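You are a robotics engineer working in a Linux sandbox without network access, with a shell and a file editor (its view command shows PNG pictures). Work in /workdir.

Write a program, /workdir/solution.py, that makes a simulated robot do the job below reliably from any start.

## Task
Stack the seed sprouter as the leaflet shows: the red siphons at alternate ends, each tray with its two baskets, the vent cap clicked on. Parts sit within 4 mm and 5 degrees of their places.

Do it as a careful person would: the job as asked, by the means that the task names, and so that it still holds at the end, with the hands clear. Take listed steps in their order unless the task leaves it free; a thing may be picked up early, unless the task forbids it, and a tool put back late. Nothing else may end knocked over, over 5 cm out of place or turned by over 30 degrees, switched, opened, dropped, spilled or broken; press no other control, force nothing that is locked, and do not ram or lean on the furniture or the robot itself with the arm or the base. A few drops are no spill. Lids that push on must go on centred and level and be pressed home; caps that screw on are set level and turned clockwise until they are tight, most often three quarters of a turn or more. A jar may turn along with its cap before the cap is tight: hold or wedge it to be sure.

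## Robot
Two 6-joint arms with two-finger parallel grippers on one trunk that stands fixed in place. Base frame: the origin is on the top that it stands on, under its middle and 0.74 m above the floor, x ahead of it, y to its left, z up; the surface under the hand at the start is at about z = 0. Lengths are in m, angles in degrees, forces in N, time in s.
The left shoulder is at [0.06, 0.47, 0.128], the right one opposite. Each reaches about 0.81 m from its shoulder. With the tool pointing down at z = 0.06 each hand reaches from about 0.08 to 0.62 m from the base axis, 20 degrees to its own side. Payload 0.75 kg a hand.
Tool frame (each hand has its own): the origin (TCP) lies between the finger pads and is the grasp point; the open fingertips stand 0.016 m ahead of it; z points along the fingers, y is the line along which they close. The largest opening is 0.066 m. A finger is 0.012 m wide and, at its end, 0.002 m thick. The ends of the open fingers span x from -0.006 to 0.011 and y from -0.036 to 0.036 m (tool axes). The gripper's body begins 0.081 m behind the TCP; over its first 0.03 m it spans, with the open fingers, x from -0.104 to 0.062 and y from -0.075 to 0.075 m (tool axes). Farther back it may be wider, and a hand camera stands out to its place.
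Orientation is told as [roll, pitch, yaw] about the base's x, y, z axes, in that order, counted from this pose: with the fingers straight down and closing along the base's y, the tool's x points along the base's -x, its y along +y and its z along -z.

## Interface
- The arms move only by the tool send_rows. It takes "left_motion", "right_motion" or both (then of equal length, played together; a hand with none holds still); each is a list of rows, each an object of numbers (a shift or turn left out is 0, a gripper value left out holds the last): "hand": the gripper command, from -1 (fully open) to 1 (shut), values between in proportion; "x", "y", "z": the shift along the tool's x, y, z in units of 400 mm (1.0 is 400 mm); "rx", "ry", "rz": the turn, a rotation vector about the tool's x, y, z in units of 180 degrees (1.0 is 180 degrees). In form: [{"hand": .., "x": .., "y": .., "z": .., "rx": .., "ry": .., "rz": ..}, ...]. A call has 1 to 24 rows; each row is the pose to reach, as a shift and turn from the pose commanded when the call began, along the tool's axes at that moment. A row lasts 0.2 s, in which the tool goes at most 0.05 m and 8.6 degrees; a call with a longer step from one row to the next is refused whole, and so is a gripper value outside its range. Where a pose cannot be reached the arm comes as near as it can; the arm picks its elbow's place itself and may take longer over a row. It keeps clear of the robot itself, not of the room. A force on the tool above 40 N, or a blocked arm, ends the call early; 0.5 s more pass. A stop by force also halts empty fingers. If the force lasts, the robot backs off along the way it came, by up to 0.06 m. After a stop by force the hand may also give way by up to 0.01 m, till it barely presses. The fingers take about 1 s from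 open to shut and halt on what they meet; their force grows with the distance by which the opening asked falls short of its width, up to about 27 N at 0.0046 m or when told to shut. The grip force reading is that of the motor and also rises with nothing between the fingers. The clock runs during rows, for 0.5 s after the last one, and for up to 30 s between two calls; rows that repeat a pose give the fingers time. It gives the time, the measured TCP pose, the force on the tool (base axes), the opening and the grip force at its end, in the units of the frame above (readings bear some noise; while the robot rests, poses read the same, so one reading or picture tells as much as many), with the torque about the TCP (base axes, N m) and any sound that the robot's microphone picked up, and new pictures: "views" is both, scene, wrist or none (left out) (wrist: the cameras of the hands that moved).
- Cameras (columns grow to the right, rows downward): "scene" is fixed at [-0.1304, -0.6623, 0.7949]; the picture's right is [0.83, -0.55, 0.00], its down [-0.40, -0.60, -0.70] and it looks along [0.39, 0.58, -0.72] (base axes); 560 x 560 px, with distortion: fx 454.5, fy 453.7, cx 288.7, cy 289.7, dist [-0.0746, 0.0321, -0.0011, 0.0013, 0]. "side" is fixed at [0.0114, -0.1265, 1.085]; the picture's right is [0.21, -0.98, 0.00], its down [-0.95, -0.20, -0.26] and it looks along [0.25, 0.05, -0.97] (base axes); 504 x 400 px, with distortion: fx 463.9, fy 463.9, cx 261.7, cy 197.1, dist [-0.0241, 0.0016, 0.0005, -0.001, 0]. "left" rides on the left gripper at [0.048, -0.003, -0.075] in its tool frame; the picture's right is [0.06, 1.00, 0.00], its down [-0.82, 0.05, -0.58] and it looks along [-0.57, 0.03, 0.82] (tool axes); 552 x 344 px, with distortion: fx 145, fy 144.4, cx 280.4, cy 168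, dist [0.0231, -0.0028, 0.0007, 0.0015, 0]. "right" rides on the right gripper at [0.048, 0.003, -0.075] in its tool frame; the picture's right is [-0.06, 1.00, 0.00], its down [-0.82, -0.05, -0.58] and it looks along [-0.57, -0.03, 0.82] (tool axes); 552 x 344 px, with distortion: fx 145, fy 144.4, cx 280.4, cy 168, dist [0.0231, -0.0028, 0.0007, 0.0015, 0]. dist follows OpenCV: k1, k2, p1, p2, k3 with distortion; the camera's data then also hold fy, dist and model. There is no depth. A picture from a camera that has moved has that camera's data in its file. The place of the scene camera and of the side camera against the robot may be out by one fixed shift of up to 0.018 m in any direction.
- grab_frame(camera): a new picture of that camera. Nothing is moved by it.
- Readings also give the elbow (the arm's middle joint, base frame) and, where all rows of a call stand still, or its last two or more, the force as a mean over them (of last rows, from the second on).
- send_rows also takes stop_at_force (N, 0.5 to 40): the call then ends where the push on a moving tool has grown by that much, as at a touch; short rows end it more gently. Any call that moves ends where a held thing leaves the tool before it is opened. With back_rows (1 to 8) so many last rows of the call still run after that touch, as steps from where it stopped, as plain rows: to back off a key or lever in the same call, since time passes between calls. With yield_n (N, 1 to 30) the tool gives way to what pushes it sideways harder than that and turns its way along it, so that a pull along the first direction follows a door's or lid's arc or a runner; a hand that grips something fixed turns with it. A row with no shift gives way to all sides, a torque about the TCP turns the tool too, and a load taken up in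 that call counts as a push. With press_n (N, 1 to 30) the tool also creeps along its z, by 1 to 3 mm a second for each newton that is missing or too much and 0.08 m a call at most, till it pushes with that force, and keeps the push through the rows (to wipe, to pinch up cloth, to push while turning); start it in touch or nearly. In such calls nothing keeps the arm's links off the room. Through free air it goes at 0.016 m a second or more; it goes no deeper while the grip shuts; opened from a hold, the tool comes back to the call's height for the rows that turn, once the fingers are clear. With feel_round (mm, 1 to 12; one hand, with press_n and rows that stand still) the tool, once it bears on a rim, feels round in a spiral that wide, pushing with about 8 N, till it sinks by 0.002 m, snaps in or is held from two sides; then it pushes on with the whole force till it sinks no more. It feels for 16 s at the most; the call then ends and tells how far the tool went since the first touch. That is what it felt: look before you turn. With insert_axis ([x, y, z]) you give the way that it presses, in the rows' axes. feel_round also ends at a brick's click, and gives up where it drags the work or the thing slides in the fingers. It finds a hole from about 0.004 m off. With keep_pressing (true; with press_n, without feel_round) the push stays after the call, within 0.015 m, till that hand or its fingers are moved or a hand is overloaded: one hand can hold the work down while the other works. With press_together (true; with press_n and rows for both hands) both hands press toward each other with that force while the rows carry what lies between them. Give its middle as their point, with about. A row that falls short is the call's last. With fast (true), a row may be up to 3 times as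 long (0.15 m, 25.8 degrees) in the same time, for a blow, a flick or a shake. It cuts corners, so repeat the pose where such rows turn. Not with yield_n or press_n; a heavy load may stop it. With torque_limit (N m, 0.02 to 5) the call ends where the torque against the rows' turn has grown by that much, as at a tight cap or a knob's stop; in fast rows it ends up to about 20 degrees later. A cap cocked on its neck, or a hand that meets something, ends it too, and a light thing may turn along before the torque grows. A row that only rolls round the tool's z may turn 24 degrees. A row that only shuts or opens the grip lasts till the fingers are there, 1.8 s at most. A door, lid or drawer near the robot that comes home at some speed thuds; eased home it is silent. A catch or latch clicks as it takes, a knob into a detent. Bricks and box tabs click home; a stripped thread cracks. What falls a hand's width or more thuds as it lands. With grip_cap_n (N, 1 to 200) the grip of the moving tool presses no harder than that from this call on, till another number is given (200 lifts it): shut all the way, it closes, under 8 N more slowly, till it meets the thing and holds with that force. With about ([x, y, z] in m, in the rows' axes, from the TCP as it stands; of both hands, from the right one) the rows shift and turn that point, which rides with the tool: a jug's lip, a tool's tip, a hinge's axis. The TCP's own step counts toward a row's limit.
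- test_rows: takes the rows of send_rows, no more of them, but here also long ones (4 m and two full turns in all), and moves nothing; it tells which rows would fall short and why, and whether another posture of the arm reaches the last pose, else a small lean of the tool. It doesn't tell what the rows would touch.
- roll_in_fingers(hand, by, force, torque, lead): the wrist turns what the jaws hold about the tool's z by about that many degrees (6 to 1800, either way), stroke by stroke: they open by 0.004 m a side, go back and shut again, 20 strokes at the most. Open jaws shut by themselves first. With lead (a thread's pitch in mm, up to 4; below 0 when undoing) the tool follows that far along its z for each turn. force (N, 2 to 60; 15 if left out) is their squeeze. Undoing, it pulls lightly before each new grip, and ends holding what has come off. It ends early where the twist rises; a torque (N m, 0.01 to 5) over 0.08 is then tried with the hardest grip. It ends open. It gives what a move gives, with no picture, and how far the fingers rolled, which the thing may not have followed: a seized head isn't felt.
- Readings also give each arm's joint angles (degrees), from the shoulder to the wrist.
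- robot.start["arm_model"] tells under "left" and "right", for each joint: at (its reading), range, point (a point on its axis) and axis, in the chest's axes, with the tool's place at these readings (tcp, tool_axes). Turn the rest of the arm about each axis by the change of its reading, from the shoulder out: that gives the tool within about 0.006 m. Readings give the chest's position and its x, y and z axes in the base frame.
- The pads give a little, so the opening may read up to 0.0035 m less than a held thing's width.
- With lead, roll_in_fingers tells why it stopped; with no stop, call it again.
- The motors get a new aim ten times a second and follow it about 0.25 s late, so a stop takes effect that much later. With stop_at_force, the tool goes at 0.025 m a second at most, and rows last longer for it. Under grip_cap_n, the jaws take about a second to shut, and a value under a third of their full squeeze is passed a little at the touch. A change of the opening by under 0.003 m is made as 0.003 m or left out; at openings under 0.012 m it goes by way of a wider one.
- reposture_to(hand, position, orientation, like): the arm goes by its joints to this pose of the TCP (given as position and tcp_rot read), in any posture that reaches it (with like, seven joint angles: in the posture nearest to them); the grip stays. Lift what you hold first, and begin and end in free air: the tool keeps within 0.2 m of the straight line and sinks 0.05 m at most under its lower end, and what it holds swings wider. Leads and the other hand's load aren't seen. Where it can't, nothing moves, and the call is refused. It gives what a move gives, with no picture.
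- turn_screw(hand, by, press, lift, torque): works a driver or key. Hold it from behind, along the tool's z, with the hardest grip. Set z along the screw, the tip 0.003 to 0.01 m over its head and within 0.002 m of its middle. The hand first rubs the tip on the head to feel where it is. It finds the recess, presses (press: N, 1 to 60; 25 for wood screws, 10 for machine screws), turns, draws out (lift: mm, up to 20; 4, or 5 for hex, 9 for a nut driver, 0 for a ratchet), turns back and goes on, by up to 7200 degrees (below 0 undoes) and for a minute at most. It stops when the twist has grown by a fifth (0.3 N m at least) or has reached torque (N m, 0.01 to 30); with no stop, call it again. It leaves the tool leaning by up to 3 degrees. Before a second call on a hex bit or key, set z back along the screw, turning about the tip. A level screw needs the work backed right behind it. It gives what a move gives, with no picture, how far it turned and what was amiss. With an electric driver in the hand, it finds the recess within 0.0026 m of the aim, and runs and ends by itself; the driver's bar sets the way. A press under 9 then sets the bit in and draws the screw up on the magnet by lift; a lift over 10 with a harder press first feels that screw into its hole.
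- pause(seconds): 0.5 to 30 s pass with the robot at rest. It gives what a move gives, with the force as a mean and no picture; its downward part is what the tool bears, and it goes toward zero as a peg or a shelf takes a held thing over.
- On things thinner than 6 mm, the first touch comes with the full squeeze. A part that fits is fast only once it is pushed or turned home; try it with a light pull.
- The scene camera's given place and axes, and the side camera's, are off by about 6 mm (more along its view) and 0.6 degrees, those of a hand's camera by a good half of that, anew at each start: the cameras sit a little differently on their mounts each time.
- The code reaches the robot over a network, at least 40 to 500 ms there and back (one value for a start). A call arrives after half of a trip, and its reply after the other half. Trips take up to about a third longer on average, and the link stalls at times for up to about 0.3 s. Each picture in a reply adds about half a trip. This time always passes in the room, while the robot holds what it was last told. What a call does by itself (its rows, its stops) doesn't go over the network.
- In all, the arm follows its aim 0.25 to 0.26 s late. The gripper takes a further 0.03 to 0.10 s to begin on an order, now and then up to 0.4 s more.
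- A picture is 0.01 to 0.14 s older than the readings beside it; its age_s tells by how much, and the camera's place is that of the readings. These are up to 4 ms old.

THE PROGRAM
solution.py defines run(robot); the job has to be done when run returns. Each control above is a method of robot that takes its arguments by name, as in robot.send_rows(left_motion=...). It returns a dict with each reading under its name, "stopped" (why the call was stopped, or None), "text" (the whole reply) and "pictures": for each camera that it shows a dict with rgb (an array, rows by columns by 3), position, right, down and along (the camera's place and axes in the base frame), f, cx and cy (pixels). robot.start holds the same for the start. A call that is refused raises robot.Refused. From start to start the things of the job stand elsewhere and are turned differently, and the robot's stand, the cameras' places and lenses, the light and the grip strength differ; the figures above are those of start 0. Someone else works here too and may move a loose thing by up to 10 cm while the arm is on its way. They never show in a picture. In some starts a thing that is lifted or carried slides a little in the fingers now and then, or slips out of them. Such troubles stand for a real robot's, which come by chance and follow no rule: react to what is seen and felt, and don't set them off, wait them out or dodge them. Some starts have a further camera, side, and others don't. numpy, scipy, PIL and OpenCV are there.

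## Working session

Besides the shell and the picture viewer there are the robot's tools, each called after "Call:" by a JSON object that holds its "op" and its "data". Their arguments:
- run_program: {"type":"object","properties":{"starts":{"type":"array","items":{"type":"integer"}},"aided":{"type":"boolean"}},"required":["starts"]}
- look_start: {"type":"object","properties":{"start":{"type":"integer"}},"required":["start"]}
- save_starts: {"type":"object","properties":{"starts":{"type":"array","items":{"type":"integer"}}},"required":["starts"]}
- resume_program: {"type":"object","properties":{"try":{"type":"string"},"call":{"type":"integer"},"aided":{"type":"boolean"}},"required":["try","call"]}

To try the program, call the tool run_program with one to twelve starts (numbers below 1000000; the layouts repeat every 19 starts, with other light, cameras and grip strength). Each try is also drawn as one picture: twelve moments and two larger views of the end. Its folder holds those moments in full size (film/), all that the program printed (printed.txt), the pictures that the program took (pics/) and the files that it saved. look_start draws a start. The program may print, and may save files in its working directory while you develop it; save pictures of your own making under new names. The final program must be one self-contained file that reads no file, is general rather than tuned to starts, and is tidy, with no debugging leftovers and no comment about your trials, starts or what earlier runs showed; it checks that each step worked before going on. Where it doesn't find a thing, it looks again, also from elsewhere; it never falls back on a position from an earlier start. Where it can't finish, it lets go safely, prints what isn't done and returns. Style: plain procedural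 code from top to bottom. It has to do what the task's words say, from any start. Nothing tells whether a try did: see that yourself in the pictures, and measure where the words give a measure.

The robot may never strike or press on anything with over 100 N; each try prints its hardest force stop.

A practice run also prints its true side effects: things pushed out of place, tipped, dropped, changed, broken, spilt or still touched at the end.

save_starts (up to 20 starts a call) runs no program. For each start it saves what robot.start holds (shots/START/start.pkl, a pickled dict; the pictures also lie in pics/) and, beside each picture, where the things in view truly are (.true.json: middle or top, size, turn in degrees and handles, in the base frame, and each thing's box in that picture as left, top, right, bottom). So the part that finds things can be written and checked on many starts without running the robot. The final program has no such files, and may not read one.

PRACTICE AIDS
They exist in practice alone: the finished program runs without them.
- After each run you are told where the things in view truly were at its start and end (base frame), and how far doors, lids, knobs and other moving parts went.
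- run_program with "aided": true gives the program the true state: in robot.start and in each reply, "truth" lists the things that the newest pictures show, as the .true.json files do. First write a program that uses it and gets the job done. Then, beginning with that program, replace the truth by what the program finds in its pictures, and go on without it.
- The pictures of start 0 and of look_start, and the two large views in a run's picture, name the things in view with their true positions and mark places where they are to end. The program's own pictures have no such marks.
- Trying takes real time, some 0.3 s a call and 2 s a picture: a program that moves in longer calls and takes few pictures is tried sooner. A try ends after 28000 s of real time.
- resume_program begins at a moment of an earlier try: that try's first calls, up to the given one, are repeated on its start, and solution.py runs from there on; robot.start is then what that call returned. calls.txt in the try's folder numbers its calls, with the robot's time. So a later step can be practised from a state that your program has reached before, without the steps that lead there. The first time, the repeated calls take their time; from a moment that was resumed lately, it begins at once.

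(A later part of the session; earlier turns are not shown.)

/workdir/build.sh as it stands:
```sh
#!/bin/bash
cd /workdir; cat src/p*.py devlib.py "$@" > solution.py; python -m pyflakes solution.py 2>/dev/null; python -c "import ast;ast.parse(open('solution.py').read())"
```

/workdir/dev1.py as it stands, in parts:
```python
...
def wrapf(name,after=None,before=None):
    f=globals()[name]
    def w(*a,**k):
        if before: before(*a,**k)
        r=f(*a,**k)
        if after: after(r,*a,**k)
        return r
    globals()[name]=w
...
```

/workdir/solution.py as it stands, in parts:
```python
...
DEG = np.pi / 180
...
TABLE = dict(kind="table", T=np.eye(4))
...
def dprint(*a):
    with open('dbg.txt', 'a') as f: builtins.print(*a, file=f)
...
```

```bash
cd /workdir; cat src/p5_motion.py src/p7_look.py
```

```text
# ---------------------------------------------------------------- moving among the things

def block(xs, ys, zs, step=15):
    """Points on the faces of a box, from measures in mm."""
    axes = [np.linspace(low, high, 2 + int((high - low) / step)) for low, high in (xs, ys, zs)]
    grid = np.stack(np.meshgrid(*axes), -1).reshape(-1, 3)
    return grid[((grid == grid.min(0)) | (grid == grid.max(0))).any(1)] * MM


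HAND = np.vstack([block((-32, 32), (-73, 73), (-113, -81)), block((34, 62), (-15, 15), (-110, -66)),
                  block((-108, -40), (-26, 26), (-155, -98)),
                  block((-40, 40), (-35, 35), (-230, -115), 30)])
FOCUS = pose(np.array([3, 0, 28]) * MM)


def finger_points(width):
    pieces = finger_pieces(width)
    slopes = [np.linspace(piece[:4], piece[4:8], 9).reshape(-1, 3) for piece in pieces[::3]]
    return np.vstack(pieces + slopes)


def load_points(thing, in_tool):
    corners = thing["body"]["corners"]
    return apply(in_tool, block(*np.c_[corners.min(0), corners.max(0)] / MM, 12))


def in_hand(arm):
    """The pose of the held thing in the tool's frame."""
    return inv(tool_pose(arm)) @ world_pose(arm["held"])


def things_near(points, margin):
    """The standing things that may lie within margin of the points."""
    things = [thing for thing in THINGS if thing["hand"] is None]
    middles = np.array([thing["T"][:3, :3] @ thing["body"]["middle"] + thing["T"][:3, 3] for thing in things])
    beyond = np.maximum(np.maximum(points.min(0) - middles, middles - points.max(0)), 0)
    return [thing for thing, far in zip(things, norm(beyond, axis=1)) if far < thing["radius"] + margin]


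def gap_to(thing, points):
    return distance(thing["body"], apply(inv(thing["T"]), points)).min()


def clearance(arm, q, points, near=()):
    """The least gap, up to 30 mm, between the things and the arm with these points of its fingers and load.

    The points may come close to the things in near, and dip into the first of them if it is a tray.
    """
    frames = chain(arm, q)
    body, points = apply(frames[-1], HAND), apply(frames[-1], points)
    forearm = np.linspace(frames[3][:3, 3], frames[5][:3, 3], 8)
    gaps = [30 * MM, body[:, 2].min(), points[:, 2].min() + 25 * MM * bool(near)]
    gaps += [gap_to(thing, forearm) - 40 * MM for thing in things_near(forearm, 70 * MM) if thing["kind"] != "turret"]
    gaps += [gap_to(thing, body) for thing in things_near(body, 30 * MM)]
    gaps += [gap_to(thing, points) for thing in things_near(points, 30 * MM)
             if not any(thing is other for other in near)]
    if near and near[0]["kind"] == "tray":
        local = apply(inv(near[0]["T"]), points)
        within = (np.array([85, 43]) * MM - abs(local[:, :2])).min(1)
        gaps.append(np.maximum(local[:, 2] - 46 * MM, within).min() + 4 * MM)
    return min(gaps)


def within_reach(arm, T):
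    """The pose, drawn in towards the shoulder if it is too far out for the elbow or the wrist."""
    inward = (arm["shoulder"] - T[:3, 3] + arm["lengths"][2] * T[:3, 2]) * (1, 1, 0)
    for _ in range(40):
        q = true_joints(arm, T, 1)
        if q[2] > 17 * DEG and q[4] < 119 * DEG:
            break
        T = pose(inward * 5 * MM / norm(inward)) @ T
    return T


def levelled(T, in_tool):
    """The tool pose T, turned about the held thing so that this stands upright."""
    held = T @ in_tool
    return upright(*held[:3, 3], yaw_of(held)) @ inv(in_tool)


def route(arm, start, goal, points, in_tool=None):
    """The lowest free way between two sets of joints, as a list of joints; None if there is none."""
    count = 2 + rows_needed(arm, start, goal, 25 * MM, 10 * DEG)
    tools = [chain(arm, q)[-1] for q in np.linspace(start, goal, count)]
    if in_tool is not None and max(tilt_of(tools[0] @ in_tool), tilt_of(tools[-1] @ in_tool)) < 60 * DEG:
        tools[1:-1] = [levelled(T, in_tool) for T in tools[1:-1]]
    ends = [(chain(arm, q)[-1][:3, 3], clearance(arm, q, points)) for q in (start, goal)]
    low, tight = min(place[2] for place, _ in ends), min(room_in_joints(start) - 1 * DEG, 0)
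    for height in np.r_[0, np.arange(low + 0.02, 0.36, 0.02)]:
        rise, fall = ([raised(T, lift) for lift in np.arange(0.02, height - T[2, 3], 0.02)]
                      for T in (tools[0], tools[-1]))
        path = [start]
        for T in rise + [raised(T, max(height - T[2, 3], 0)) for T in tools] + fall[::-1]:
            q = true_joints(arm, within_reach(arm, T), 2)
            needed = min([25 * MM] + [gap - 3 * MM + 0.2 * norm(T[:3, 3] - place) for place, gap in ends])
            if room_in_joints(q) < tight or abs(q - path[-1]).max() > 40 * DEG or clearance(arm, q, points) < needed:
                break
            path.append(q)
        else:
            return [q for q in path if min(abs(q - start).max(), abs(q - goal).max()) > 1.5 * DEG] + [goal]
    return None


def detour(arm, start, goal, points, in_tool):
    """A way round: by a pose beside one of its ends, or else by the arm's place of rest."""
    ends = [chain(arm, q)[-1] for q in (goal, start)]
    shifts = [pose((far * np.cos(a), far * np.sin(a), far / 2))
              for far in (0.06, 0.12) for a in np.array([1, 2, 0, -1, 3, -2]) * arm["side"] * np.pi / 4]
    for via in [joints_for(arm, shift @ T) for shift in shifts for T in ends] + [rest_joints(arm)]:
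        if via is not None and clearance(arm, via, points) > 20 * MM:
            there = route(arm, start, via, points, in_tool)
            onward = there and route(arm, via, goal, points, in_tool)
            if onward:
                return there + onward
    return None


def rest_joints(arm):
    return joints_for(arm, hand_at(0.22, arm["side"] * 0.43, 0.24, -arm["side"] * 20 * DEG))


def hand_at(x, y, z, yaw, pitch=0.0):
    T = upright(x, y, z, yaw) @ pose(turn=-Y * pitch)
    T[:3, :3] = T[:3, :3] @ DOWN
    return T


def travel(robot, arm, goal):
    """Takes the arm to the joints goal, over whatever is in the way. The other arm makes room."""
    for other in ARMS.values():
        if other is not arm and not other["resting"]:
            rest(robot, other)
    arm["resting"] = False
    move_freely(robot, arm, goal)


def rest(robot, arm):
    move_freely(robot, arm, rest_joints(arm))
    arm["resting"] = True


def carried_points(arm):
    """Points of the fingers and of what they hold, in the tool's frame."""
    load = [load_points(arm["held"], in_hand(arm))] if arm["held"] else []
    return np.vstack([finger_points(arm["width"])] + load)


def way_to(arm, goal):
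    points, in_tool = carried_points(arm), in_hand(arm) if arm["held"] else None
    return route(arm, arm["q"], goal, points, in_tool) or detour(arm, arm["q"], goal, points, in_tool)


def move_freely(robot, arm, goal):
    if not arm["synced"]:
        reposture(robot, arm, arm["q"])
    path = way_to(arm, goal)
    if path is None:
        raise Trouble(f"the {arm['name']} arm has no free way")
    follow(robot, arm, path)


def miss(arm, q, T):
    """How far the point ahead of the fingers is from where T has it, as a twist in base axes."""
    now, goal = chain(arm, q)[-1] @ FOCUS, T @ FOCUS
    return np.r_[goal[:3, 3] - now[:3, 3], twist(goal @ inv(now))[3:]]


def closest_joints(arm, q, T, free):
    """Brings the tool as near to T as the free joints can; a little tilt is cheap."""
    weights = 1 / np.array([0.15 * MM, 0.15 * MM, 1 * MM, 1 * DEG, 1 * DEG, 0.2 * DEG])
    q = q.copy()
    for _ in range(3):
        frames = chain(arm, q)
        point = (frames[-1] @ FOCUS)[:3, 3]
        axes = np.array([frame[:3, :3] @ axis for frame, axis in zip(frames[1:], AXES)])
        levers = point - np.array([frame[:3, 3] for frame in frames[1:7]])
        jacobian = np.c_[np.cross(axes, levers), axes].T[:, free]
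        q[free] += np.linalg.lstsq(jacobian * weights[:, None], miss(arm, q, T) * weights, rcond=None)[0]
    return q


JERK = np.array([0.15, 0.25, 0.35, 0.11, 0.13, 0.25]) * DEG
BACK = np.array([0, 0, 0, 0.7, 0.9, 0.7]) * DEG


def settle(robot, arm, T, slack=1.0):
    """Brings the tool exactly to T. The joints move in small jerks, so this takes a few tries."""
    for attempt in range(12):
        free = abs(closest_joints(arm, arm["q"], T, np.ones(6, bool)) - arm["q"]) > JERK * slack
        free[3:] = True
        change = closest_joints(arm, arm["q"], T, free) - arm["q"]
        change *= abs(change) > JERK * slack * (1 + 0.05 * attempt)
        if not change.any():
            return
        run_up = np.sign(change) * np.maximum(BACK - abs(change), 0)
        follow(robot, arm, [arm["q"] - run_up] * bool(run_up.any()) + [arm["q"] + change], 10 * MM)


def glide(robot, arm, T, step=10 * MM, learn=True):
    """Moves the tool straight to T. Joints that would hardly move are left as they are."""
    start = tool_pose(arm)
    shift, turn = twist(inv(start) @ T).reshape(2, 3)
    free = abs(reach(arm, within_reach(arm, T)) - arm["q"]) > JERK
    free[3:] = True
    path = [arm["q"]]
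    for s in np.linspace(0, 1, 2 + int(norm(shift) / step))[1:]:
        path.append(closest_joints(arm, path[-1], within_reach(arm, start @ pose(shift * s, turn * s)), free))
    follow(robot, arm, path[1:], step * 1.1, learn)


def swung(arm, T, lift):
    """The pose from which the shoulder alone brings the tool down by lift to T."""
    q = reach(arm, T)
    q[1] -= lift / norm((T @ FOCUS)[:2, 3] - arm["shoulder"][:2])
    return chain(arm, q)[-1]


def dip(robot, arm, T):
    """Lowers the tool to the height of T by the shoulder alone, so that it cannot stray."""
    q = arm["q"].copy()
    q[1] -= miss(arm, q, T)[2] / norm((T @ FOCUS)[:2, 3] - arm["shoulder"][:2])
    follow(robot, arm, [q], 3 * MM, learn=False)


def press_home(robot, arm):
    """Pushes down by the shoulder, harder and harder until a catch snaps, and eases off again."""
    light = arm["order"]
    while not arm["snapped"] and arm["push"] < 24 and arm["order"][1] < light[1] + 7 * DEG:
        send(robot, arm, [arm["order"] + np.eye(6)[1] * 0.6 * DEG] * 2)
    send(robot, arm, list(np.linspace(arm["order"], light, 5)))


# ---------------------------------------------------------------- looking around

# Places of the left hand from which the table is surveyed: x, y, z, yaw and pitch.
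SURVEY = [(0.33, 0.30, 0.21, 0, 25), (0.33, 0.10, 0.21, 15, 25), (0.34, 0.10, 0.20, 0, -5),
          (0.30, 0.12, 0.17, -40, 5), (0.27, 0.16, 0.17, -90, 5), (0.14, 0.17, 0.21, -130, 0),
          (0.17, 0.20, 0.23, -60, -10), (0.15, 0.20, 0.23, 0, 0), (0.26, 0.20, 0.19, 70, 0)]


def take_view(robot, arm):
    """A picture from the hand at rest, together with the arm's readings of that moment."""
    reply = robot.send_rows(**{arm["name"] + "_motion": [dict(z=0.0)]}, views="wrist")
    take_readings(arm, reply)
    return make_view(arm, reply["pictures"][arm["name"]])


def survey(robot):
    """Maps the table from both hands, which also calibrates the arms."""
    views = []
    for arm in ARMS.values():
        reposture(robot, arm, rest_joints(arm))
    for arm in ARMS.values():
        for x, y, z, yaw, pitch in SURVEY:
            T = hand_at(x, arm["side"] * y, z, arm["side"] * yaw * DEG, pitch * DEG)
            follow(robot, arm, [reach(arm, T)])
            views.append(take_view(robot, arm))
        follow(robot, arm, [rest_joints(arm)])
        arm["resting"] = True
    study(views, [sort for sort in SORTS if SORTS[sort][2] not in COLOURLESS])
    find_leaflet(views)
    FILTER["cov"] *= 2
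    study(views, list(SORTS))
    THINGS.extend([new_thing("foot", np.eye(4)), new_thing("pole", np.eye(4))])
    THINGS.extend(new_thing("turret", upright(*arm["shoulder"][:2])) for arm in ARMS.values())


def is_holding(arm):
    return -4 * MM < arm["width"] - arm["plan"]["thickness"] < 2 * MM


def look(robot, arm, touched=False):
    """Takes a picture and brings the filter up to date with it."""
    view = take_view(robot, arm)
    if arm["held"]:
        if not is_holding(arm):
            raise Trouble(f"the {arm['held']['sort']} has slipped")
        allow_for_slide(view, arm["held"], touched)
    track(view)
    return view


def allow_for_slide(view, held, touched):
    """Lets the filter move the held thing between the pads if the picture shows that it has slid.

    In free air it mostly sinks straight down; any other slide, which glare can feign, must show plainly.
    """
    loosen_node(held, spread(0.1, 0.1, 0.1, 0.1))
    steady = FILTER["cov"].copy()
    for firm in fit_outlines(view, [held])[0]:
        for sink, slide, swing, gain in ((5, 0.4, 1, 0.03), (0, 3, 5, 0.07 if touched else 0.2)):
            loosen_node(held, spread(0, sink, 0, 0))
            loosen_grip(view["arm"], slide, swing)
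            slid = fit_outlines(view, [held])[0][0]
            if (slid["support"] > SEEN and on_edge(slid).mean() > on_edge(firm).mean() + gain
                    and (not sink or slid["shift"][2] < -2 * MM)):
                return
            FILTER["cov"] = steady.copy()


def loosen_grip(arm, slide, swing):
    """The held thing may have slid along the pads and swung between them, by so many mm and degrees."""
    at_pads = adjoint(inv(in_hand(arm)) @ PAD)
    play = np.r_[np.array([0.6, 0.1, 1]) * slide * MM, np.array([0.15, 1, 0.15]) * swing * DEG]
    loosen_node(arm["held"], at_pads @ np.diag(play ** 2) @ at_pads.T)


def in_sight(thing):
    return bool(thing["fit"]) and thing["fit"]["support"] > SEEN


def is_gone(thing):
    return bool(thing["fit"]) and thing["fit"]["support"] < 0.4


def has_tumbled(view, thing):
    return (thing["sort"] in UPSET and thing["base"] is TABLE and bool(thing["fit"])
            and (not in_sight(thing) or is_reversed(view, thing, predict(view, thing)[0])))


def lose(thing):
    """Forgets a thing. If it is round and has slipped, or is missed a second time, it may have fallen over."""
    if thing["kind"] in ROUND and (thing["hand"] or thing["sort"] in LAST_SEEN):
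        UPSET.add(thing["sort"])
    LAST_SEEN[thing["sort"]] = world_pose(thing)[:3, 3] * (1, 1, 0)
    forget(thing)


def loosen_stack(across, yaw, lowest=0):
    """A tier may have slid with all that is on it, by so many mm and degrees."""
    tier = tiers()[lowest]["T"]
    motion = np.zeros((len(FILTER["cov"]), 6))
    for thing in stacked():
        if thing["T"][2, 3] >= tier[2, 3]:
            motion[thing["at"]] = adjoint(inv(thing["T"]) @ tier)
    FILTER["cov"] += motion @ spread(across, 0, 0, yaw) @ motion.T


def lookouts(place):
    """Arms and joints from which a place on the table can be seen."""
    for turn in (0, 60, -60):
        for arm in sorted(ARMS.values(), key=lambda arm: norm(place - arm["shoulder"])):
            bearing = np.arctan2(*(place - arm["shoulder"])[1::-1]) + turn * DEG
            for height in (0.12, 0.18, 0.24):
                T = within_reach(arm, upright(*place, bearing) @ hand_at(-0.08, 0, height, 0, 12 * DEG))
                q = joints_for(arm, T)
                if (q is not None and room_in_joints(q) > 2 * DEG and norm(T[:2, 3] - place[:2]) < 0.25
                        and clearance(arm, q, carried_points(arm)) > 25 * MM):
                    yield arm, q
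                    break


def look_from_front(robot, arm, tier):
    """Looks steeply down on a tier and the near side of the stack. Tells whether the arm gets there."""
    top = apply(tier["T"], Z * tier["shape"][0]["corners"][:, 2].max())
    set_grip(robot, arm, OPEN)
    for back, height, pitch in ((0.11, 0.14, 20), (0.11, 0.12, 24), (0.11, 0.11, 26), (0.14, 0.12, 26)):
        camera = (hand_at(0, 0, 0, 0, pitch * DEG) @ arm["mount"])[:3, 3]
        for aside in np.array([0, 0.02, 0.04]) * arm["side"]:
            hand = hand_at(-back - camera[0], aside, height - camera[2], 0, pitch * DEG)
            q = joints_for(arm, upright(*top, -arm["side"] * 10 * DEG) @ hand)
            if (q is not None and room_in_joints(q) > 8 * DEG
                    and clearance(arm, q, carried_points(arm)) > 15 * MM and way_to(arm, q)):
                travel(robot, arm, q)
                look(robot, arm)
                return True
    return False


def nearer_first():
    return sorted(ARMS.values(), key=lambda arm: arm["resting"])


def search(robot, sort, count):
    """Looks from more places until so many loose parts of a sort are known."""
    known = [thing["T"][:3, 3] for thing in loose(sort)] + [0.3 * X]
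    near = LAST_SEEN.get(sort, known[0])
    places = np.mgrid[0.1:0.62:0.17, -0.4:0.41:0.2, 0:1].reshape(3, -1).T
    for k, place in enumerate([near] + sorted(places, key=lambda place: norm(place - near))):
        for _, (arm, q) in zip(range(1 if k else 4), lookouts(place)):
            if len(loose(sort)) >= count:
                return
            if way_to(arm, q):
                travel(robot, arm, q)
                view = look(robot, arm)
                if discover(view, sort):
                    track(view)
```

```bash
cd /workdir; cat dev1.py devlib.py dev4.py dev5.py; cat sim.py
```

```text
import traceback
ROB=[None]
NAMES={'sprouter dish':'dish','sprouter tray':'tray','sprouter lid':'lid','green seed basket':'green basket','orange seed basket':'orange basket','purple seed basket':'purple basket','siphon cap':'siphon','vent cap':'vent cap','sprouter leaflet':'leaflet'}
def f6(t): return '[%5.1f %5.1f %5.1f |%5.1f %5.1f %5.1f]'%tuple(np.r_[t[:3]*1e3,t[3:]/DEG])
def wrapf(name,after=None,before=None):
    f=globals()[name]
    def w(*a,**k):
        if before: before(*a,**k)
        r=f(*a,**k)
        if after: after(r,*a,**k)
        return r
    globals()[name]=w
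def print(*a):
    dprint('PRINT',ROB[0].n,*a); builtins.print(*a)
CUR={}; REC=[]
def rel():
    return 'rel'+f6(twist(misfit(CUR['place']))) if 'place' in CUR else ''
def sup(t): return '-' if not t or not t.get('fit') else '%.2f/%.2f'%(t['fit']['support'],t['fit']['share'])
def trt(th):
    T=world_pose(th); c=[t for t in ROB[0].last.get('truth',[]) if NAMES.get(t['name'])==th['sort']]
    return min(c,key=lambda t:norm(np.array(t['centre'])-apply(T,th['body']['middle']))) if c else None
def tr(th):
    t=trt(th)
    return 'TRUE %s yaw %s tilt %s z %s'%(t['centre'][:2],t['yaw'],t['tilt'],t['foot_top_z']) if t else ''
def overlay(view,sc=2):
    im=cv2.resize(view['lens']['rgb'][...,::-1],None,fx=sc,fy=sc,interpolation=cv2.INTER_CUBIC)
    for t in THINGS:
        if not t['shape'] or t['hand'] not in (None,view['arm']): continue
        T=predict(view,t)[0]
        if T[2,3]<0.02 or norm(T[:3,3])>0.45: continue
        uv=visible_outline(view,t,T,neighbours(view,t))[0]
        for u in uv:
            x,y=np.round((u+0.5)*sc-0.5).astype(int); im[y,x]=(255,0,0) if t['hand'] else (0,255,255) if t['channel']!='pale' else (0,0,255)
        if len(uv) and t.get('fit'): cv2.putText(im,'%.2f'%t['fit']['support'],tuple((uv.mean(0)*sc).astype(int).tolist()),0,0.4,(255,0,255))
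    cv2.putText(im,str(ROB[0].n),(5,15),0,0.5,(0,255,0))
    return im[:280*sc]
def b_look(robot,arm,**k): CUR['held0']=arm['held']['T'].copy() if arm['held'] else None; CUR['slid']=False
def a_look(r,robot,arm,**k):
    cv2.imwrite('ov_%03d.jpg'%robot.n,overlay(r),[cv2.IMWRITE_JPEG_QUALITY,92])
    th=CUR.get('thing')
    if CUR.get('straight'):
        tt={round(t['foot_top_z'][0]*1e3):np.array(t['centre'][:2]) for t in ROB[0].last.get('truth',[]) if t['name'] in ('sprouter dish','sprouter tray','sprouter lid')}
        dprint('   side',robot.n,arm['name'],'sup',[sup(t) for t in tiers()],'est',[((t['T'][:2,3]-tiers()[0]['T'][:2,3])*1e3).round(1).tolist() for t in tiers()[1:]],'true',[((tt[k]-tt[0])*1e3).round().tolist() for k in sorted(tt) if k] if 0 in tt else '',tt.get(0,np.zeros(1))*1e3); return
    if th is None: dprint('   look',robot.n); return
    base=CUR['place']['base'] if 'place' in CUR else None
    dprint('   look',robot.n,'thing',sup(th),'base',sup(base),rel(),('SLID' if CUR['slid'] else 'd')+f6(twist(inv(CUR['held0'])@arm['held']['T'])) if arm['held'] else '',tr(th))
    REC.append(dict(n=robot.n,sort=th['sort'],held=bool(arm['held']),sup=th['fit'] and th['fit']['support'],bsup=base and base.get('fit') and base['fit']['support'],rel=twist(misfit(CUR['place'])) if base else None,true=trt(th),btrue=trt(base) if base and base is not TABLE else None,slid=CUR['slid'],T=world_pose(th),B=base and base['T'],seat=base and CUR['place']['seat']))
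wrapf('look',a_look,b_look)
def a_slide(r,view,held,*a): CUR['slid']=np.trace(FILTER['cov'][held['at'],held['at']][:3,:3])>(3.2*MM)**2
wrapf('allow_for_slide',a_slide)
def b_pick(robot,plan):
    CUR.clear(); CUR.update(thing=plan['thing'],plan=plan); dprint('PICK',plan['thing']['sort'],'('+plan['thing']['kind']+')','RIGHT'*int(tilt_of(plan['seat'])>1),plan['thing']['T'][:3,3].round(3).tolist(),plan['arm']['name'],plan['key'][1],round(plan['key'][2]/DEG),'cost %.1f'%plan['cost'],'call',robot.n,'t',robot.t)
wrapf('pick',None,b_pick)
def b_place(robot,plan): CUR['place']=plan; dprint('  PLACE on',plan['base']['kind'],'call',robot.n)
wrapf('place',lambda r,robot,plan:dprint('  DONE',plan['thing']['sort'],plan['thing']['placed']),b_place)
wrapf('lower',None,lambda robot,plan,m:dprint('  LOWER nudge',plan['nudge']*1e3))
def b_settle(robot,arm,T,*a): CUR['n']=robot.n; CUR['m']=miss(arm,arm['q'],T)
wrapf('settle',lambda r,robot,arm,T,*a:robot.n>CUR['n'] and dprint('   settle',robot.n-CUR['n'],f6(CUR['m']),'->',f6(miss(arm,arm['q'],T))),b_settle)
wrapf('dip',lambda r,robot,arm,T,*a,**k:dprint('   dip',robot.n,rel(),'lag %.1f'%(-miss(arm,arm['q'],T)[2]*1e3),'F',robot.last.get(arm['name']+'_force')))
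wrapf('glide',lambda r,robot,arm,T,*a,**k:k.get('learn') is False and dprint('   step',robot.n,rel(),'lag %.1f'%(-miss(arm,arm['q'],T)[2]*1e3),'F',robot.last.get(arm['name']+'_force')))
wrapf('press_home',lambda r,robot,arm:dprint('   pressed',robot.n,arm['snapped'],rel(),[(x[2].get(arm['name']+'_force'),x[2].get('heard')) for x in LOG[CUR['n']:]]),lambda robot,arm:CUR.update(n=robot.n))
wrapf('set_grip',lambda r,robot,arm,w:w==0 and dprint('   grip %.1f'%(arm['width']*1e3)))
wrapf('survey',lambda r,robot:dprint('SURVEY',[(t['sort'] or t['kind'],t['seen'],t['missed']) for t in THINGS]))
wrapf('discover',lambda r,view,sort,*a:r and ROB[0].n>42 and dprint('   FOUND',sort,[(t['kind'],t['T'][:2,3].round(3).tolist(),round(yaw_of(t['T'])/DEG)) for t in r]))
wrapf('detour',lambda r,*a:dprint('   detour',r and len(r)))
wrapf('lean_of_stack',lambda r,robot:dprint('LEAN',r*1e3,'call',robot.n),lambda robot:(CUR.clear(),CUR.update(straight=1)))
wrapf('look_from_front',lambda r,robot,arm,t:CUR.get('straight') or dprint('   front',arm['name'],r))
wrapf('nudge_lid',None,lambda robot,s:dprint('NUDGE',s*1e3,'call',robot.n))
_run=run
def run(robot):
    robot=ROB[0]=Rec(robot)
    try: _run(robot)
    except Exception: dprint('CRASH',traceback.format_exc())
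    dprint('END t',robot.t,'calls',robot.n,'cpu',time.process_time())
    save_log(); pickle.dump(REC,open('rec.pkl','wb'))


# ======== development only ========
import builtins, pickle, time
LOG = []
def dprint(*a):
    with open('dbg.txt', 'a') as f: builtins.print(*a, file=f)
np.set_printoptions(precision=2, suppress=True, linewidth=220)
class Rec:
    def __init__(s, robot):
        s._r = robot; s.start = robot.start; s.Refused = robot.Refused; s.n = 0; s.t = 0; s.truth = {}; s.last = robot.start
        LOG.append(('start', {}, robot.start))
    def __getattr__(s, name):
        def call(**kw):
            r = getattr(s._r, name)(**kw); s.n += 1; s.t = r.get('t', s.t); s.last = r
            LOG.append((name, kw, r))
            if r.get('stopped') or r.get('heard') or 'out of reach' in r['text']: dprint('   !! call', s.n, name, [l for l in r['text'].split('\n') if not l.startswith(('left_','right_','chest','t:','left j','right j'))])
            return r
        return call
def save_log():
    pickle.dump(LOG, open('log.pkl', 'wb'))

# experiment: tiers only, with a persistent bias in the held pose; the real insert and inspect
STEPS[:]=[s for s in STEPS if s[0] in TIERS]
def clear_the_way(robot): pass
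def straighten(robot): pass
RNG=[]
_in_hand=in_hand
def target(plan, lift):
    th=plan['thing']
    if not RNG: RNG.append(np.random.default_rng(int(abs(tiers()[0]['T'][0,3])*1e7)))
    if 'bias' not in th:
        r=RNG[0]; th['bias']=np.array([0,r.choice([-1,1])*r.uniform(2.5,3.8),0]) if r.random()<0.7 else np.array([r.choice([-1,1])*r.uniform(2,3.2),0,0])
        dprint('  BIAS',th['bias'])
    seat = pose(plan["nudge"]+th['bias']*MM) @ plan["base"]["T"] @ plan["seat"]
    return raised(seat @ inv(in_hand(plan["arm"])), lift)
_seated=is_seated
def is_seated(plan):
    if plan['thing']['hand'] is None: return _seated(plan)
    p=dict(plan,seat=inv(plan['base']['T'])@pose(plan['thing']['bias']*MM)@plan['base']['T']@plan['seat'])
    return _seated(p)

# experiment: the first insert of each kind fails after the first lowering, so that park is used
FORCED=set()
_insert=insert
def insert(robot, plan):
    k=plan['thing']['kind']
    if k not in FORCED and (k!='tray' or len(tiers())==2):
        FORCED.add(k)
        glide(robot, plan['arm'], target(plan, MOUTH[k] + 6 * MM))
        look(robot, plan['arm'])
        raise Trouble('forced '+k)
    _insert(robot, plan)
wrapf('park',lambda r,robot,plan:dprint('  PARKED',plan['thing']['T'][:3,3].round(3)),lambda robot,plan:dprint('  PARK',robot.n))
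# offline: the planner and the sequence on synthetic layouts, with a perfect arm and no vision
import sys,pickle,glob,time,numpy as np
from lay import layouts
src=''.join(open(f).read() for f in sorted(glob.glob('src/p*.py')))
NAMES={'sprouter dish':'dish','sprouter tray':'tray','sprouter lid':'lid','green seed basket':'green basket','orange seed basket':'orange basket','purple seed basket':'purple basket','siphon cap':'siphon','vent cap':'vent cap','sprouter leaflet':'leaflet'}
LAY=[]
for L in layouts():
    K=[]
    for r in L:
        if not any(r[0]==k[0] and np.hypot(r[1]-k[1],r[2]-k[2])<0.01 for k in K): K.append(r)
    assert len(K)==16; LAY.append(K)
START=pickle.load(open('shots/0/start.pkl','rb'))
def make(seed,g):
    rng=np.random.default_rng(seed); DEG=np.pi/180
    def anchor(L): return np.mean([r[1:3] for r in L],0)
    while True:
        A=LAY[rng.integers(19)]; things=[]
        order=sorted(range(16),key=lambda i:('leaflet' not in A[i][0],'dish' not in A[i][0],'tray' not in A[i][0],'lid' not in A[i][0],rng.random()))
        for i in order:
            sort=NAMES[A[i][0]]; kind='leaflet' if sort=='leaflet' else g['SORTS'][sort][0]
            for _ in range(60):
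                B=A if kind=='leaflet' else LAY[rng.integers(19)]
                xy=np.array(B[i][1:3])-anchor(B)+anchor(A)+rng.normal(0,0.012,2)
                yaw=rng.uniform(0,360) if kind=='basket' else B[i][3]+rng.normal(0,2 if kind in('dish','leaflet') else 6)+180*rng.integers(2)*(kind=='tray')
                t=g['new_thing'](kind,g['upright'](*xy,0,yaw*DEG),None if kind=='leaflet' else sort)
                pts=g['apply'](t['T'],g['load_points'](t,np.eye(4))); pts=pts[pts[:,2]<0.01]; pts[:,2]=0.003
                if kind=='leaflet' or all(g['gap_to'](o,pts)>0.008 for o in things) and np.hypot(*pts[:,:2].T).min()>0.07 and min(np.hypot(pts[:,0]-.06,abs(pts[:,1])-.47))>0.108: things.append(t); break
            else: break
        if len(things)==16: return things
def trial(seed,verbose=False):
    g={'__name__':'s'}; exec(compile(src,'sol','exec'),g); log=[]; DEG=np.pi/180
    class Robot:
        class Refused(Exception): pass
        start=START
        def pause(s,**k): return None
    R=Robot()
    for name in('left','right'): g['ARMS'][name]=g['make_arm'](START,name)
    rng=np.random.default_rng(seed+10**6); C=g['FILTER']['cov']; x=rng.multivariate_normal(np.zeros(len(C)),C)*0.7
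    for node in g['FILTER']['nodes']: node['T']=g['pose'](*x[node['at']].reshape(2,3))
    things=make(seed,g)
    for t in things:
        if t['sort']: g['add_node'](t,t['T'],g['spread'](1,1,1,1))
        t['fit']=None
    g['THINGS'].extend(things+[g['new_thing']('foot',np.eye(4)),g['new_thing']('pole',np.eye(4))]+[g['new_thing']('turret',g['upright'](*a['shoulder'][:2])) for a in g['ARMS'].values()])
    far=max(min(np.hypot(t['T'][0,3]-.06,abs(t['T'][1,3])-.47),9) for t in things if t['sort'])
    for a in g['ARMS'].values(): a.update(q=g['rest_joints'](a),synced=True,resting=True)
    def follow(robot,arm,path,*a,**k): arm['q']=path[-1]
    def set_grip(robot,arm,w):
        arm['width']=w or (arm['plan']['thickness'] if arm['plan'] else 0)
        if w==0 and arm['plan'] and 'GRIPPED' in HOOK: HOOK['GRIPPED'](g,arm)
    lost=[]
    def lose(t): lost.append(t); raise KeyError('lost '+t['sort']+str(t['T'][:2,3].round(3))+' yaw %d'%(g['yaw_of'](t['T'])/DEG))
    g.update(follow=follow,set_grip=set_grip,look=lambda robot,arm,**k:dict(arm=arm,q=arm['q']),take_readings=lambda *a:0,survey=lambda r:0,lose=lose,
             press_home=lambda robot,arm:arm.update(snapped=True),print=lambda *a:log.append(' '.join(map(str,a))),make_arm=lambda s,n:g['ARMS'][n],is_seated=lambda p:True)
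    picks=[]; pk=g['pick']
    def pick(robot,plan):
        t=plan['thing']; picks.append((round(float(plan['cost']),1),t['sort'],t['T'][:2,3].round(3).tolist(),round(g['yaw_of'](t['T'])/DEG),plan['key'][0][0],plan['key'][1],round(plan['key'][2]/DEG),'T'*(plan['base'] is g['TABLE']))); pk(robot,plan)
        if verbose: print('  ',picks[-1],flush=True)
    g['pick']=pick
    t0=time.time()
    try: g['run'](R)
    except KeyError as e: log.append('FAIL '+str(e))
    print(seed,'far %.3f'%far,'%.0fs'%(time.time()-t0),'picks',len(picks),'worst',max(picks) if picks else None,[l for l in log if 'is stacked' not in l],flush=True)
    return g
HOOK={}
if __name__=='__main__':
    for seed in range(int(sys.argv[1]),int(sys.argv[2])): trial(seed,len(sys.argv)>3)
```

```bash
cd /workdir; cat > dev9.py <<'EOF'

# experiment: baskets on the mat are always taken askew; every other one also with a steep pitch by way of a free spot
_best_turn=best_turn
def best_turn(arm, thing, T, base, grip, opening, turns=None):
    if base is TABLE and thing["kind"]=="basket" and T is thing["T"] and turns is None and not thing.get('moved') and not thing['tried']:
        return _best_turn(arm, thing, T, base, grip, opening, (20,-20,160,-160))
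    return _best_turn(arm, thing, T, base, grip, opening, turns)
wrapf('pick',lambda r,robot,plan:(dprint('   SKEW',plan['skew']/DEG),plan['thing'].update(moved=True)))
EOF
./build.sh dev1.py dev9.py; cp solution.py tmp/sol030.py; cp -r src tmp/src030
```

```text
(no output)
```

Call:
{"op": "run_program", "data": {"starts": [92,93,100], "aided": true}}

```text
start 92: the program ran to its end; ended at 1146 s after 592 calls; force stops 0; side effects: none; picture: runs/030_start92/film.png
truly, at the start (base frame, m): sprouter dish middle [0.31, 0.023, 0.026], turned -90.0 degrees; sprouter tray middle [0.135, 0.255, 0.023], turned -63.0 degrees; siphon cap middle [0.209, 0.116, 0.015], turned 42.0 degrees; green seed basket middle [0.466, 0.344, 0.015], turned -11.0 degrees; green seed basket middle [0.406, 0.183, 0.015], turned 0.0 degrees; sprouter tray middle [0.189, -0.241, 0.023], turned 106.0 degrees; siphon cap middle [0.219, 0.004, 0.015], turned -123.0 degrees; orange seed basket middle [0.511, 0.083, 0.015], turned 56.0 degrees; orange seed basket middle [0.431, -0.027, 0.015], turned 0.0 degrees; sprouter tray middle [0.289, 0.256, 0.023], turned -91.0 degrees; siphon cap middle [0.095, 0.111, 0.015], turned 82.0 degrees; purple seed basket middle [0.385, -0.136, 0.015], turned -90.0 degrees; purple seed basket middle [0.43, -0.241, 0.015], turned 86.0 degrees; sprouter lid middle [0.375, -0.355, 0.014], turned -167.0 degrees; vent cap middle [0.165, -0.058, 0.011], turned -58.0 degrees; sprouter leaflet middle [0.599, -0.232, 0.133], turned -90.0 degrees
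truly, at the end (base frame, m): sprouter dish middle [0.311, 0.023, 0.026], turned -90.0 degrees; sprouter tray middle [0.311, 0.023, 0.152], turned -90.0 degrees; siphon cap middle [0.311, -0.041, 0.153], turned -39.0 degrees; green seed basket middle [0.31, 0.016, 0.071], turned 90.0 degrees; green seed basket middle [0.311, 0.079, 0.071], turned -90.0 degrees; sprouter tray middle [0.311, 0.023, 0.111], turned 90.0 degrees; siphon cap middle [0.311, -0.042, 0.071], turned 145.0 degrees; orange seed basket middle [0.313, 0.029, 0.112], turned 90.0 degrees; orange seed basket middle [0.31, -0.034, 0.112], turned 90.0 degrees; sprouter tray middle [0.311, 0.023, 0.07], turned -90.0 degrees; siphon cap middle [0.312, 0.086, 0.112], turned -27.0 degrees; purple seed basket middle [0.313, 0.08, 0.153], turned -90.0 degrees; purple seed basket middle [0.311, 0.017, 0.153], turned -90.0 degrees; sprouter lid middle [0.31, 0.023, 0.184], turned 90.0 degrees; vent cap middle [0.31, 0.023, 0.191], turned -75.0 degrees; sprouter leaflet middle [0.599, -0.232, 0.133], turned -90.0 degrees
the right arm does not reach; trying again
The sprouter is stacked.

start 93: the program ran to its end; ended at 1038 s after 511 calls; force stops 0; side effects: none; picture: runs/030_start93/film.png
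truly, at the start (base frame, m): sprouter dish middle [0.282, 0.023, 0.026], turned -85.0 degrees; sprouter tray middle [0.139, 0.251, 0.023], turned -31.0 degrees; siphon cap middle [0.118, 0.095, 0.015], turned -129.0 degrees; green seed basket middle [0.55, 0.312, 0.015], turned 59.0 degrees; green seed basket middle [0.533, 0.153, 0.015], turned -105.0 degrees; sprouter tray middle [0.13, -0.206, 0.023], turned -147.0 degrees; siphon cap middle [0.092, -0.084, 0.015], turned 131.0 degrees; orange seed basket middle [0.424, 0.117, 0.015], turned 10.0 degrees; orange seed basket middle [0.425, -0.012, 0.015], turned -23.0 degrees; sprouter tray middle [0.33, 0.291, 0.023], turned -88.0 degrees; siphon cap middle [0.162, 0.099, 0.015], turned -104.0 degrees; purple seed basket middle [0.451, -0.148, 0.015], turned 8.0 degrees; purple seed basket middle [0.415, -0.378, 0.015], turned 151.0 degrees; sprouter lid middle [0.306, -0.204, 0.014], turned -100.0 degrees; vent cap middle [0.098, -0.032, 0.011], turned 145.0 degrees; sprouter leaflet middle [0.604, -0.24, 0.133], turned -90.0 degrees
truly, at the end (base frame, m): sprouter dish middle [0.282, 0.023, 0.026], turned -85.0 degrees; sprouter tray middle [0.282, 0.024, 0.152], turned -85.0 degrees; siphon cap middle [0.277, 0.086, 0.112], turned 104.0 degrees; green seed basket middle [0.278, 0.079, 0.071], turned -85.0 degrees; green seed basket middle [0.282, 0.015, 0.071], turned -85.0 degrees; sprouter tray middle [0.282, 0.023, 0.111], turned 95.0 degrees; siphon cap middle [0.287, -0.04, 0.153], turned -64.0 degrees; orange seed basket middle [0.283, 0.03, 0.112], turned 95.0 degrees; orange seed basket middle [0.287, -0.032, 0.112], turned -85.0 degrees; sprouter tray middle [0.282, 0.023, 0.07], turned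 -85.0 degrees; siphon cap middle [0.287, -0.041, 0.071], turned 175.0 degrees; purple seed basket middle [0.276, 0.08, 0.153], turned 95.0 degrees; purple seed basket middle [0.281, 0.016, 0.153], turned -85.0 degrees; sprouter lid middle [0.281, 0.024, 0.184], turned 95.0 degrees; vent cap middle [0.281, 0.024, 0.191], turned -137.0 degrees; sprouter leaflet middle [0.604, -0.24, 0.133], turned -90.0 degrees
the purple basket is not where it was; trying again
The sprouter is stacked.

start 100: the program ran to its end; ended at 1178 s after 555 calls; force stops 0; side effects: none; picture: runs/030_start100/film.png
truly, at the start (base frame, m): sprouter dish middle [0.328, -0.026, 0.026], turned -88.0 degrees; sprouter tray middle [0.17, 0.255, 0.023], turned -148.0 degrees; siphon cap middle [0.177, -0.011, 0.015], turned 52.0 degrees; green seed basket middle [0.372, 0.366, 0.015], turned 32.0 degrees; green seed basket middle [0.594, 0.156, 0.015], turned -94.0 degrees; sprouter tray middle [0.153, -0.246, 0.023], turned -121.0 degrees; siphon cap middle [0.124, -0.044, 0.015], turned 143.0 degrees; orange seed basket middle [0.587, 0.006, 0.015], turned 167.0 degrees; orange seed basket middle [0.494, -0.07, 0.015], turned 177.0 degrees; sprouter tray middle [0.378, 0.187, 0.023], turned -94.0 degrees; siphon cap middle [0.239, 0.046, 0.015], turned -90.0 degrees; purple seed basket middle [0.457, -0.195, 0.015], turned -174.0 degrees; purple seed basket middle [0.446, -0.322, 0.015], turned -127.0 degrees; sprouter lid middle [0.311, -0.272, 0.014], turned -93.0 degrees; vent cap middle [0.231, -0.113, 0.011], turned -8.0 degrees; sprouter leaflet middle [0.655, -0.298, 0.133], turned -90.0 degrees
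truly, at the end (base frame, m): sprouter dish middle [0.328, -0.026, 0.026], turned -88.0 degrees; sprouter tray middle [0.328, -0.025, 0.07], turned -88.0 degrees; siphon cap middle [0.326, 0.039, 0.112], turned 103.0 degrees; green seed basket middle [0.327, 0.032, 0.071], turned -88.0 degrees; green seed basket middle [0.33, -0.032, 0.071], turned -88.0 degrees; sprouter tray middle [0.329, -0.024, 0.111], turned 92.0 degrees; siphon cap middle [0.331, -0.088, 0.153], turned -143.0 degrees; orange seed basket middle [0.328, -0.018, 0.112], turned 92.0 degrees; orange seed basket middle [0.33, -0.08, 0.112], turned -88.0 degrees; sprouter tray middle [0.329, -0.024, 0.152], turned -88.0 degrees; siphon cap middle [0.331, -0.088, 0.071], turned -176.0 degrees; purple seed basket middle [0.327, 0.032, 0.153], turned 92.0 degrees; purple seed basket middle [0.33, -0.03, 0.153], turned -88.0 degrees; sprouter lid middle [0.328, -0.025, 0.184], turned 92.0 degrees; vent cap middle [0.328, -0.025, 0.191], turned 68.0 degrees
the orange basket is not where it was; trying again
the right arm was stopped on its way; trying again
The sprouter is stacked.
```

```bash
cd /workdir; for s in 92 93 100; do echo == $s; f=$(find runs/030_start$s -name dbg.txt); grep -n -E "PICK|SKEW|PRINT|!!|LOWER nudge \[[^0]|PARK|grip|FOUND" $f | grep -v -i "heard" | cut -c1-220 | grep -E -B1 -A1 "basket|PRINT|!!" | head -70; done
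```

```text
== 92
9:   SKEW 0.0
21:PICK green basket (basket)  [0.4, 0.185, 0.0] left 90 0 cost 3.0 call 66 t 146.9
24:   grip 6.6
27:   SKEW -20.000000000000004
42:PICK green basket (basket)  [0.46, 0.344, 0.0] left 90 0 cost 0.0 call 91 t 190.4
46:   grip 6.6
--
113:  LOWER nudge [-0.43 -0.32  0.  ]
122:PICK orange basket (basket)  [0.426, -0.026, -0.0] right 0 0 cost 7.3 call 213 t 416.9
127:   grip 22.0
130:   SKEW 20.000000000000004
145:PICK orange basket (basket)  [0.505, 0.084, 0.0] left 90 8 cost 0.5 call 250 t 482.4
150:   grip 6.6
--
195:   SKEW 0.0
207:PICK purple basket (basket)  [0.382, -0.135, 0.0] right 0 -24 cost 8.1 call 343 t 654.1
212:   grip 22.0
215:   SKEW 20.000000000000004
220:PRINT 360 the right arm does not reach; trying again
229:PICK purple basket (basket)  [0.099, 0.149, 0.0] left 90 0 cost 3.0 call 378 t 721.9
234:   grip 6.6
237:   SKEW 0.0
252:PICK purple basket (basket)  [0.426, -0.24, 0.0] right 90 16 cost 2.5 call 409 t 783.2
255:   grip 6.6
--
346:   grip 30.8
350:PRINT 592 The sprouter is stacked.
== 93
9:   SKEW 0.0
21:PICK green basket (basket)  [0.549, 0.313, 0.0] left 90 0 cost 2.9 call 65 t 146.8
25:   grip 6.9
28:   SKEW -19.99999999999998
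43:PICK green basket (basket)  [0.53, 0.153, -0.0] left 90 8 cost 0.3 call 91 t 193.3
46:   grip 6.9
--
92:   SKEW 0.0
104:PICK orange basket (basket)  [0.42, -0.013, 0.0] right 90 0 cost 4.9 call 178 t 371.0
108:   grip 6.7
--
121:  LOWER nudge [ 0.13 -1.39  0.  ]
133:PICK orange basket (basket)  [0.419, 0.119, 0.0] left 90 0 cost 0.0 call 214 t 430.9
137:   grip 6.7
--
182:   SKEW 0.0
194:PICK purple basket (basket)  [0.449, -0.148, -0.0] right 0 24 cost 8.1 call 303 t 612.9
199:   grip 21.8
202:   SKEW -20.000000000000004
217:PICK purple basket (basket)  [0.413, -0.379, 0.0] right 90 16 cost 1.2 call 336 t 672.7
220:PRINT 343 the purple basket is not where it was; trying again
223:   FOUND purple basket [('basket', [0.431, -0.289], 152)]
224:PICK purple basket (basket)  [0.431, -0.289, -0.0] right 90 16 cost 1.2 call 350 t 708.5
227:   grip 6.7
--
313:   grip 30.7
317:PRINT 511 The sprouter is stacked.
== 100
9:   SKEW 0.0
21:PICK green basket (basket)  [0.367, 0.369, 0.0] left 90 0 cost 3.2 call 65 t 159.7
24:   grip 7.0
27:   SKEW -20.000000000000004
42:PICK green basket (basket)  [0.593, 0.163, -0.0] left 90 16 cost 1.5 call 91 t 209.3
45:   grip 7.0
--
97:   SKEW 0.0
109:PICK orange basket (basket)  [0.495, -0.066, 0.0] right 90 -8 cost 4.6 call 181 t 409.3
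112:   FOUND orange basket [('basket', [0.471, -0.005], -1)]
113:PRINT 187 the orange basket is not where it was; trying again
114:PICK orange basket (basket)  [0.472, -0.005, -0.0] right 90 24 cost 7.8 call 189 t 430.3
119:   grip 7.0
122:   SKEW 20.000000000000004
137:PICK orange basket (basket)  [0.587, 0.012, -0.0] left 0 40 cost 13.7 call 220 t 492.4
141:   grip 22.1
--
207:   SKEW 0.0
219:PICK purple basket (basket)  [0.461, -0.191, 0.0] right 90 24 cost 5.9 call 342 t 726.0
224:   grip 7.0
227:   SKEW 20.000000000000004
242:PICK purple basket (basket)  [0.452, -0.318, -0.0] right 90 -8 cost 0.3 call 380 t 798.8
245:   grip 7.0
--
287:   SKEW 0.0
290:PRINT 445 the right arm was stopped on its way; trying again
292:   FOUND lid [('lid', [0.316, -0.27], 80)]
--
341:   grip 30.4
345:PRINT 555 The sprouter is stacked.
```

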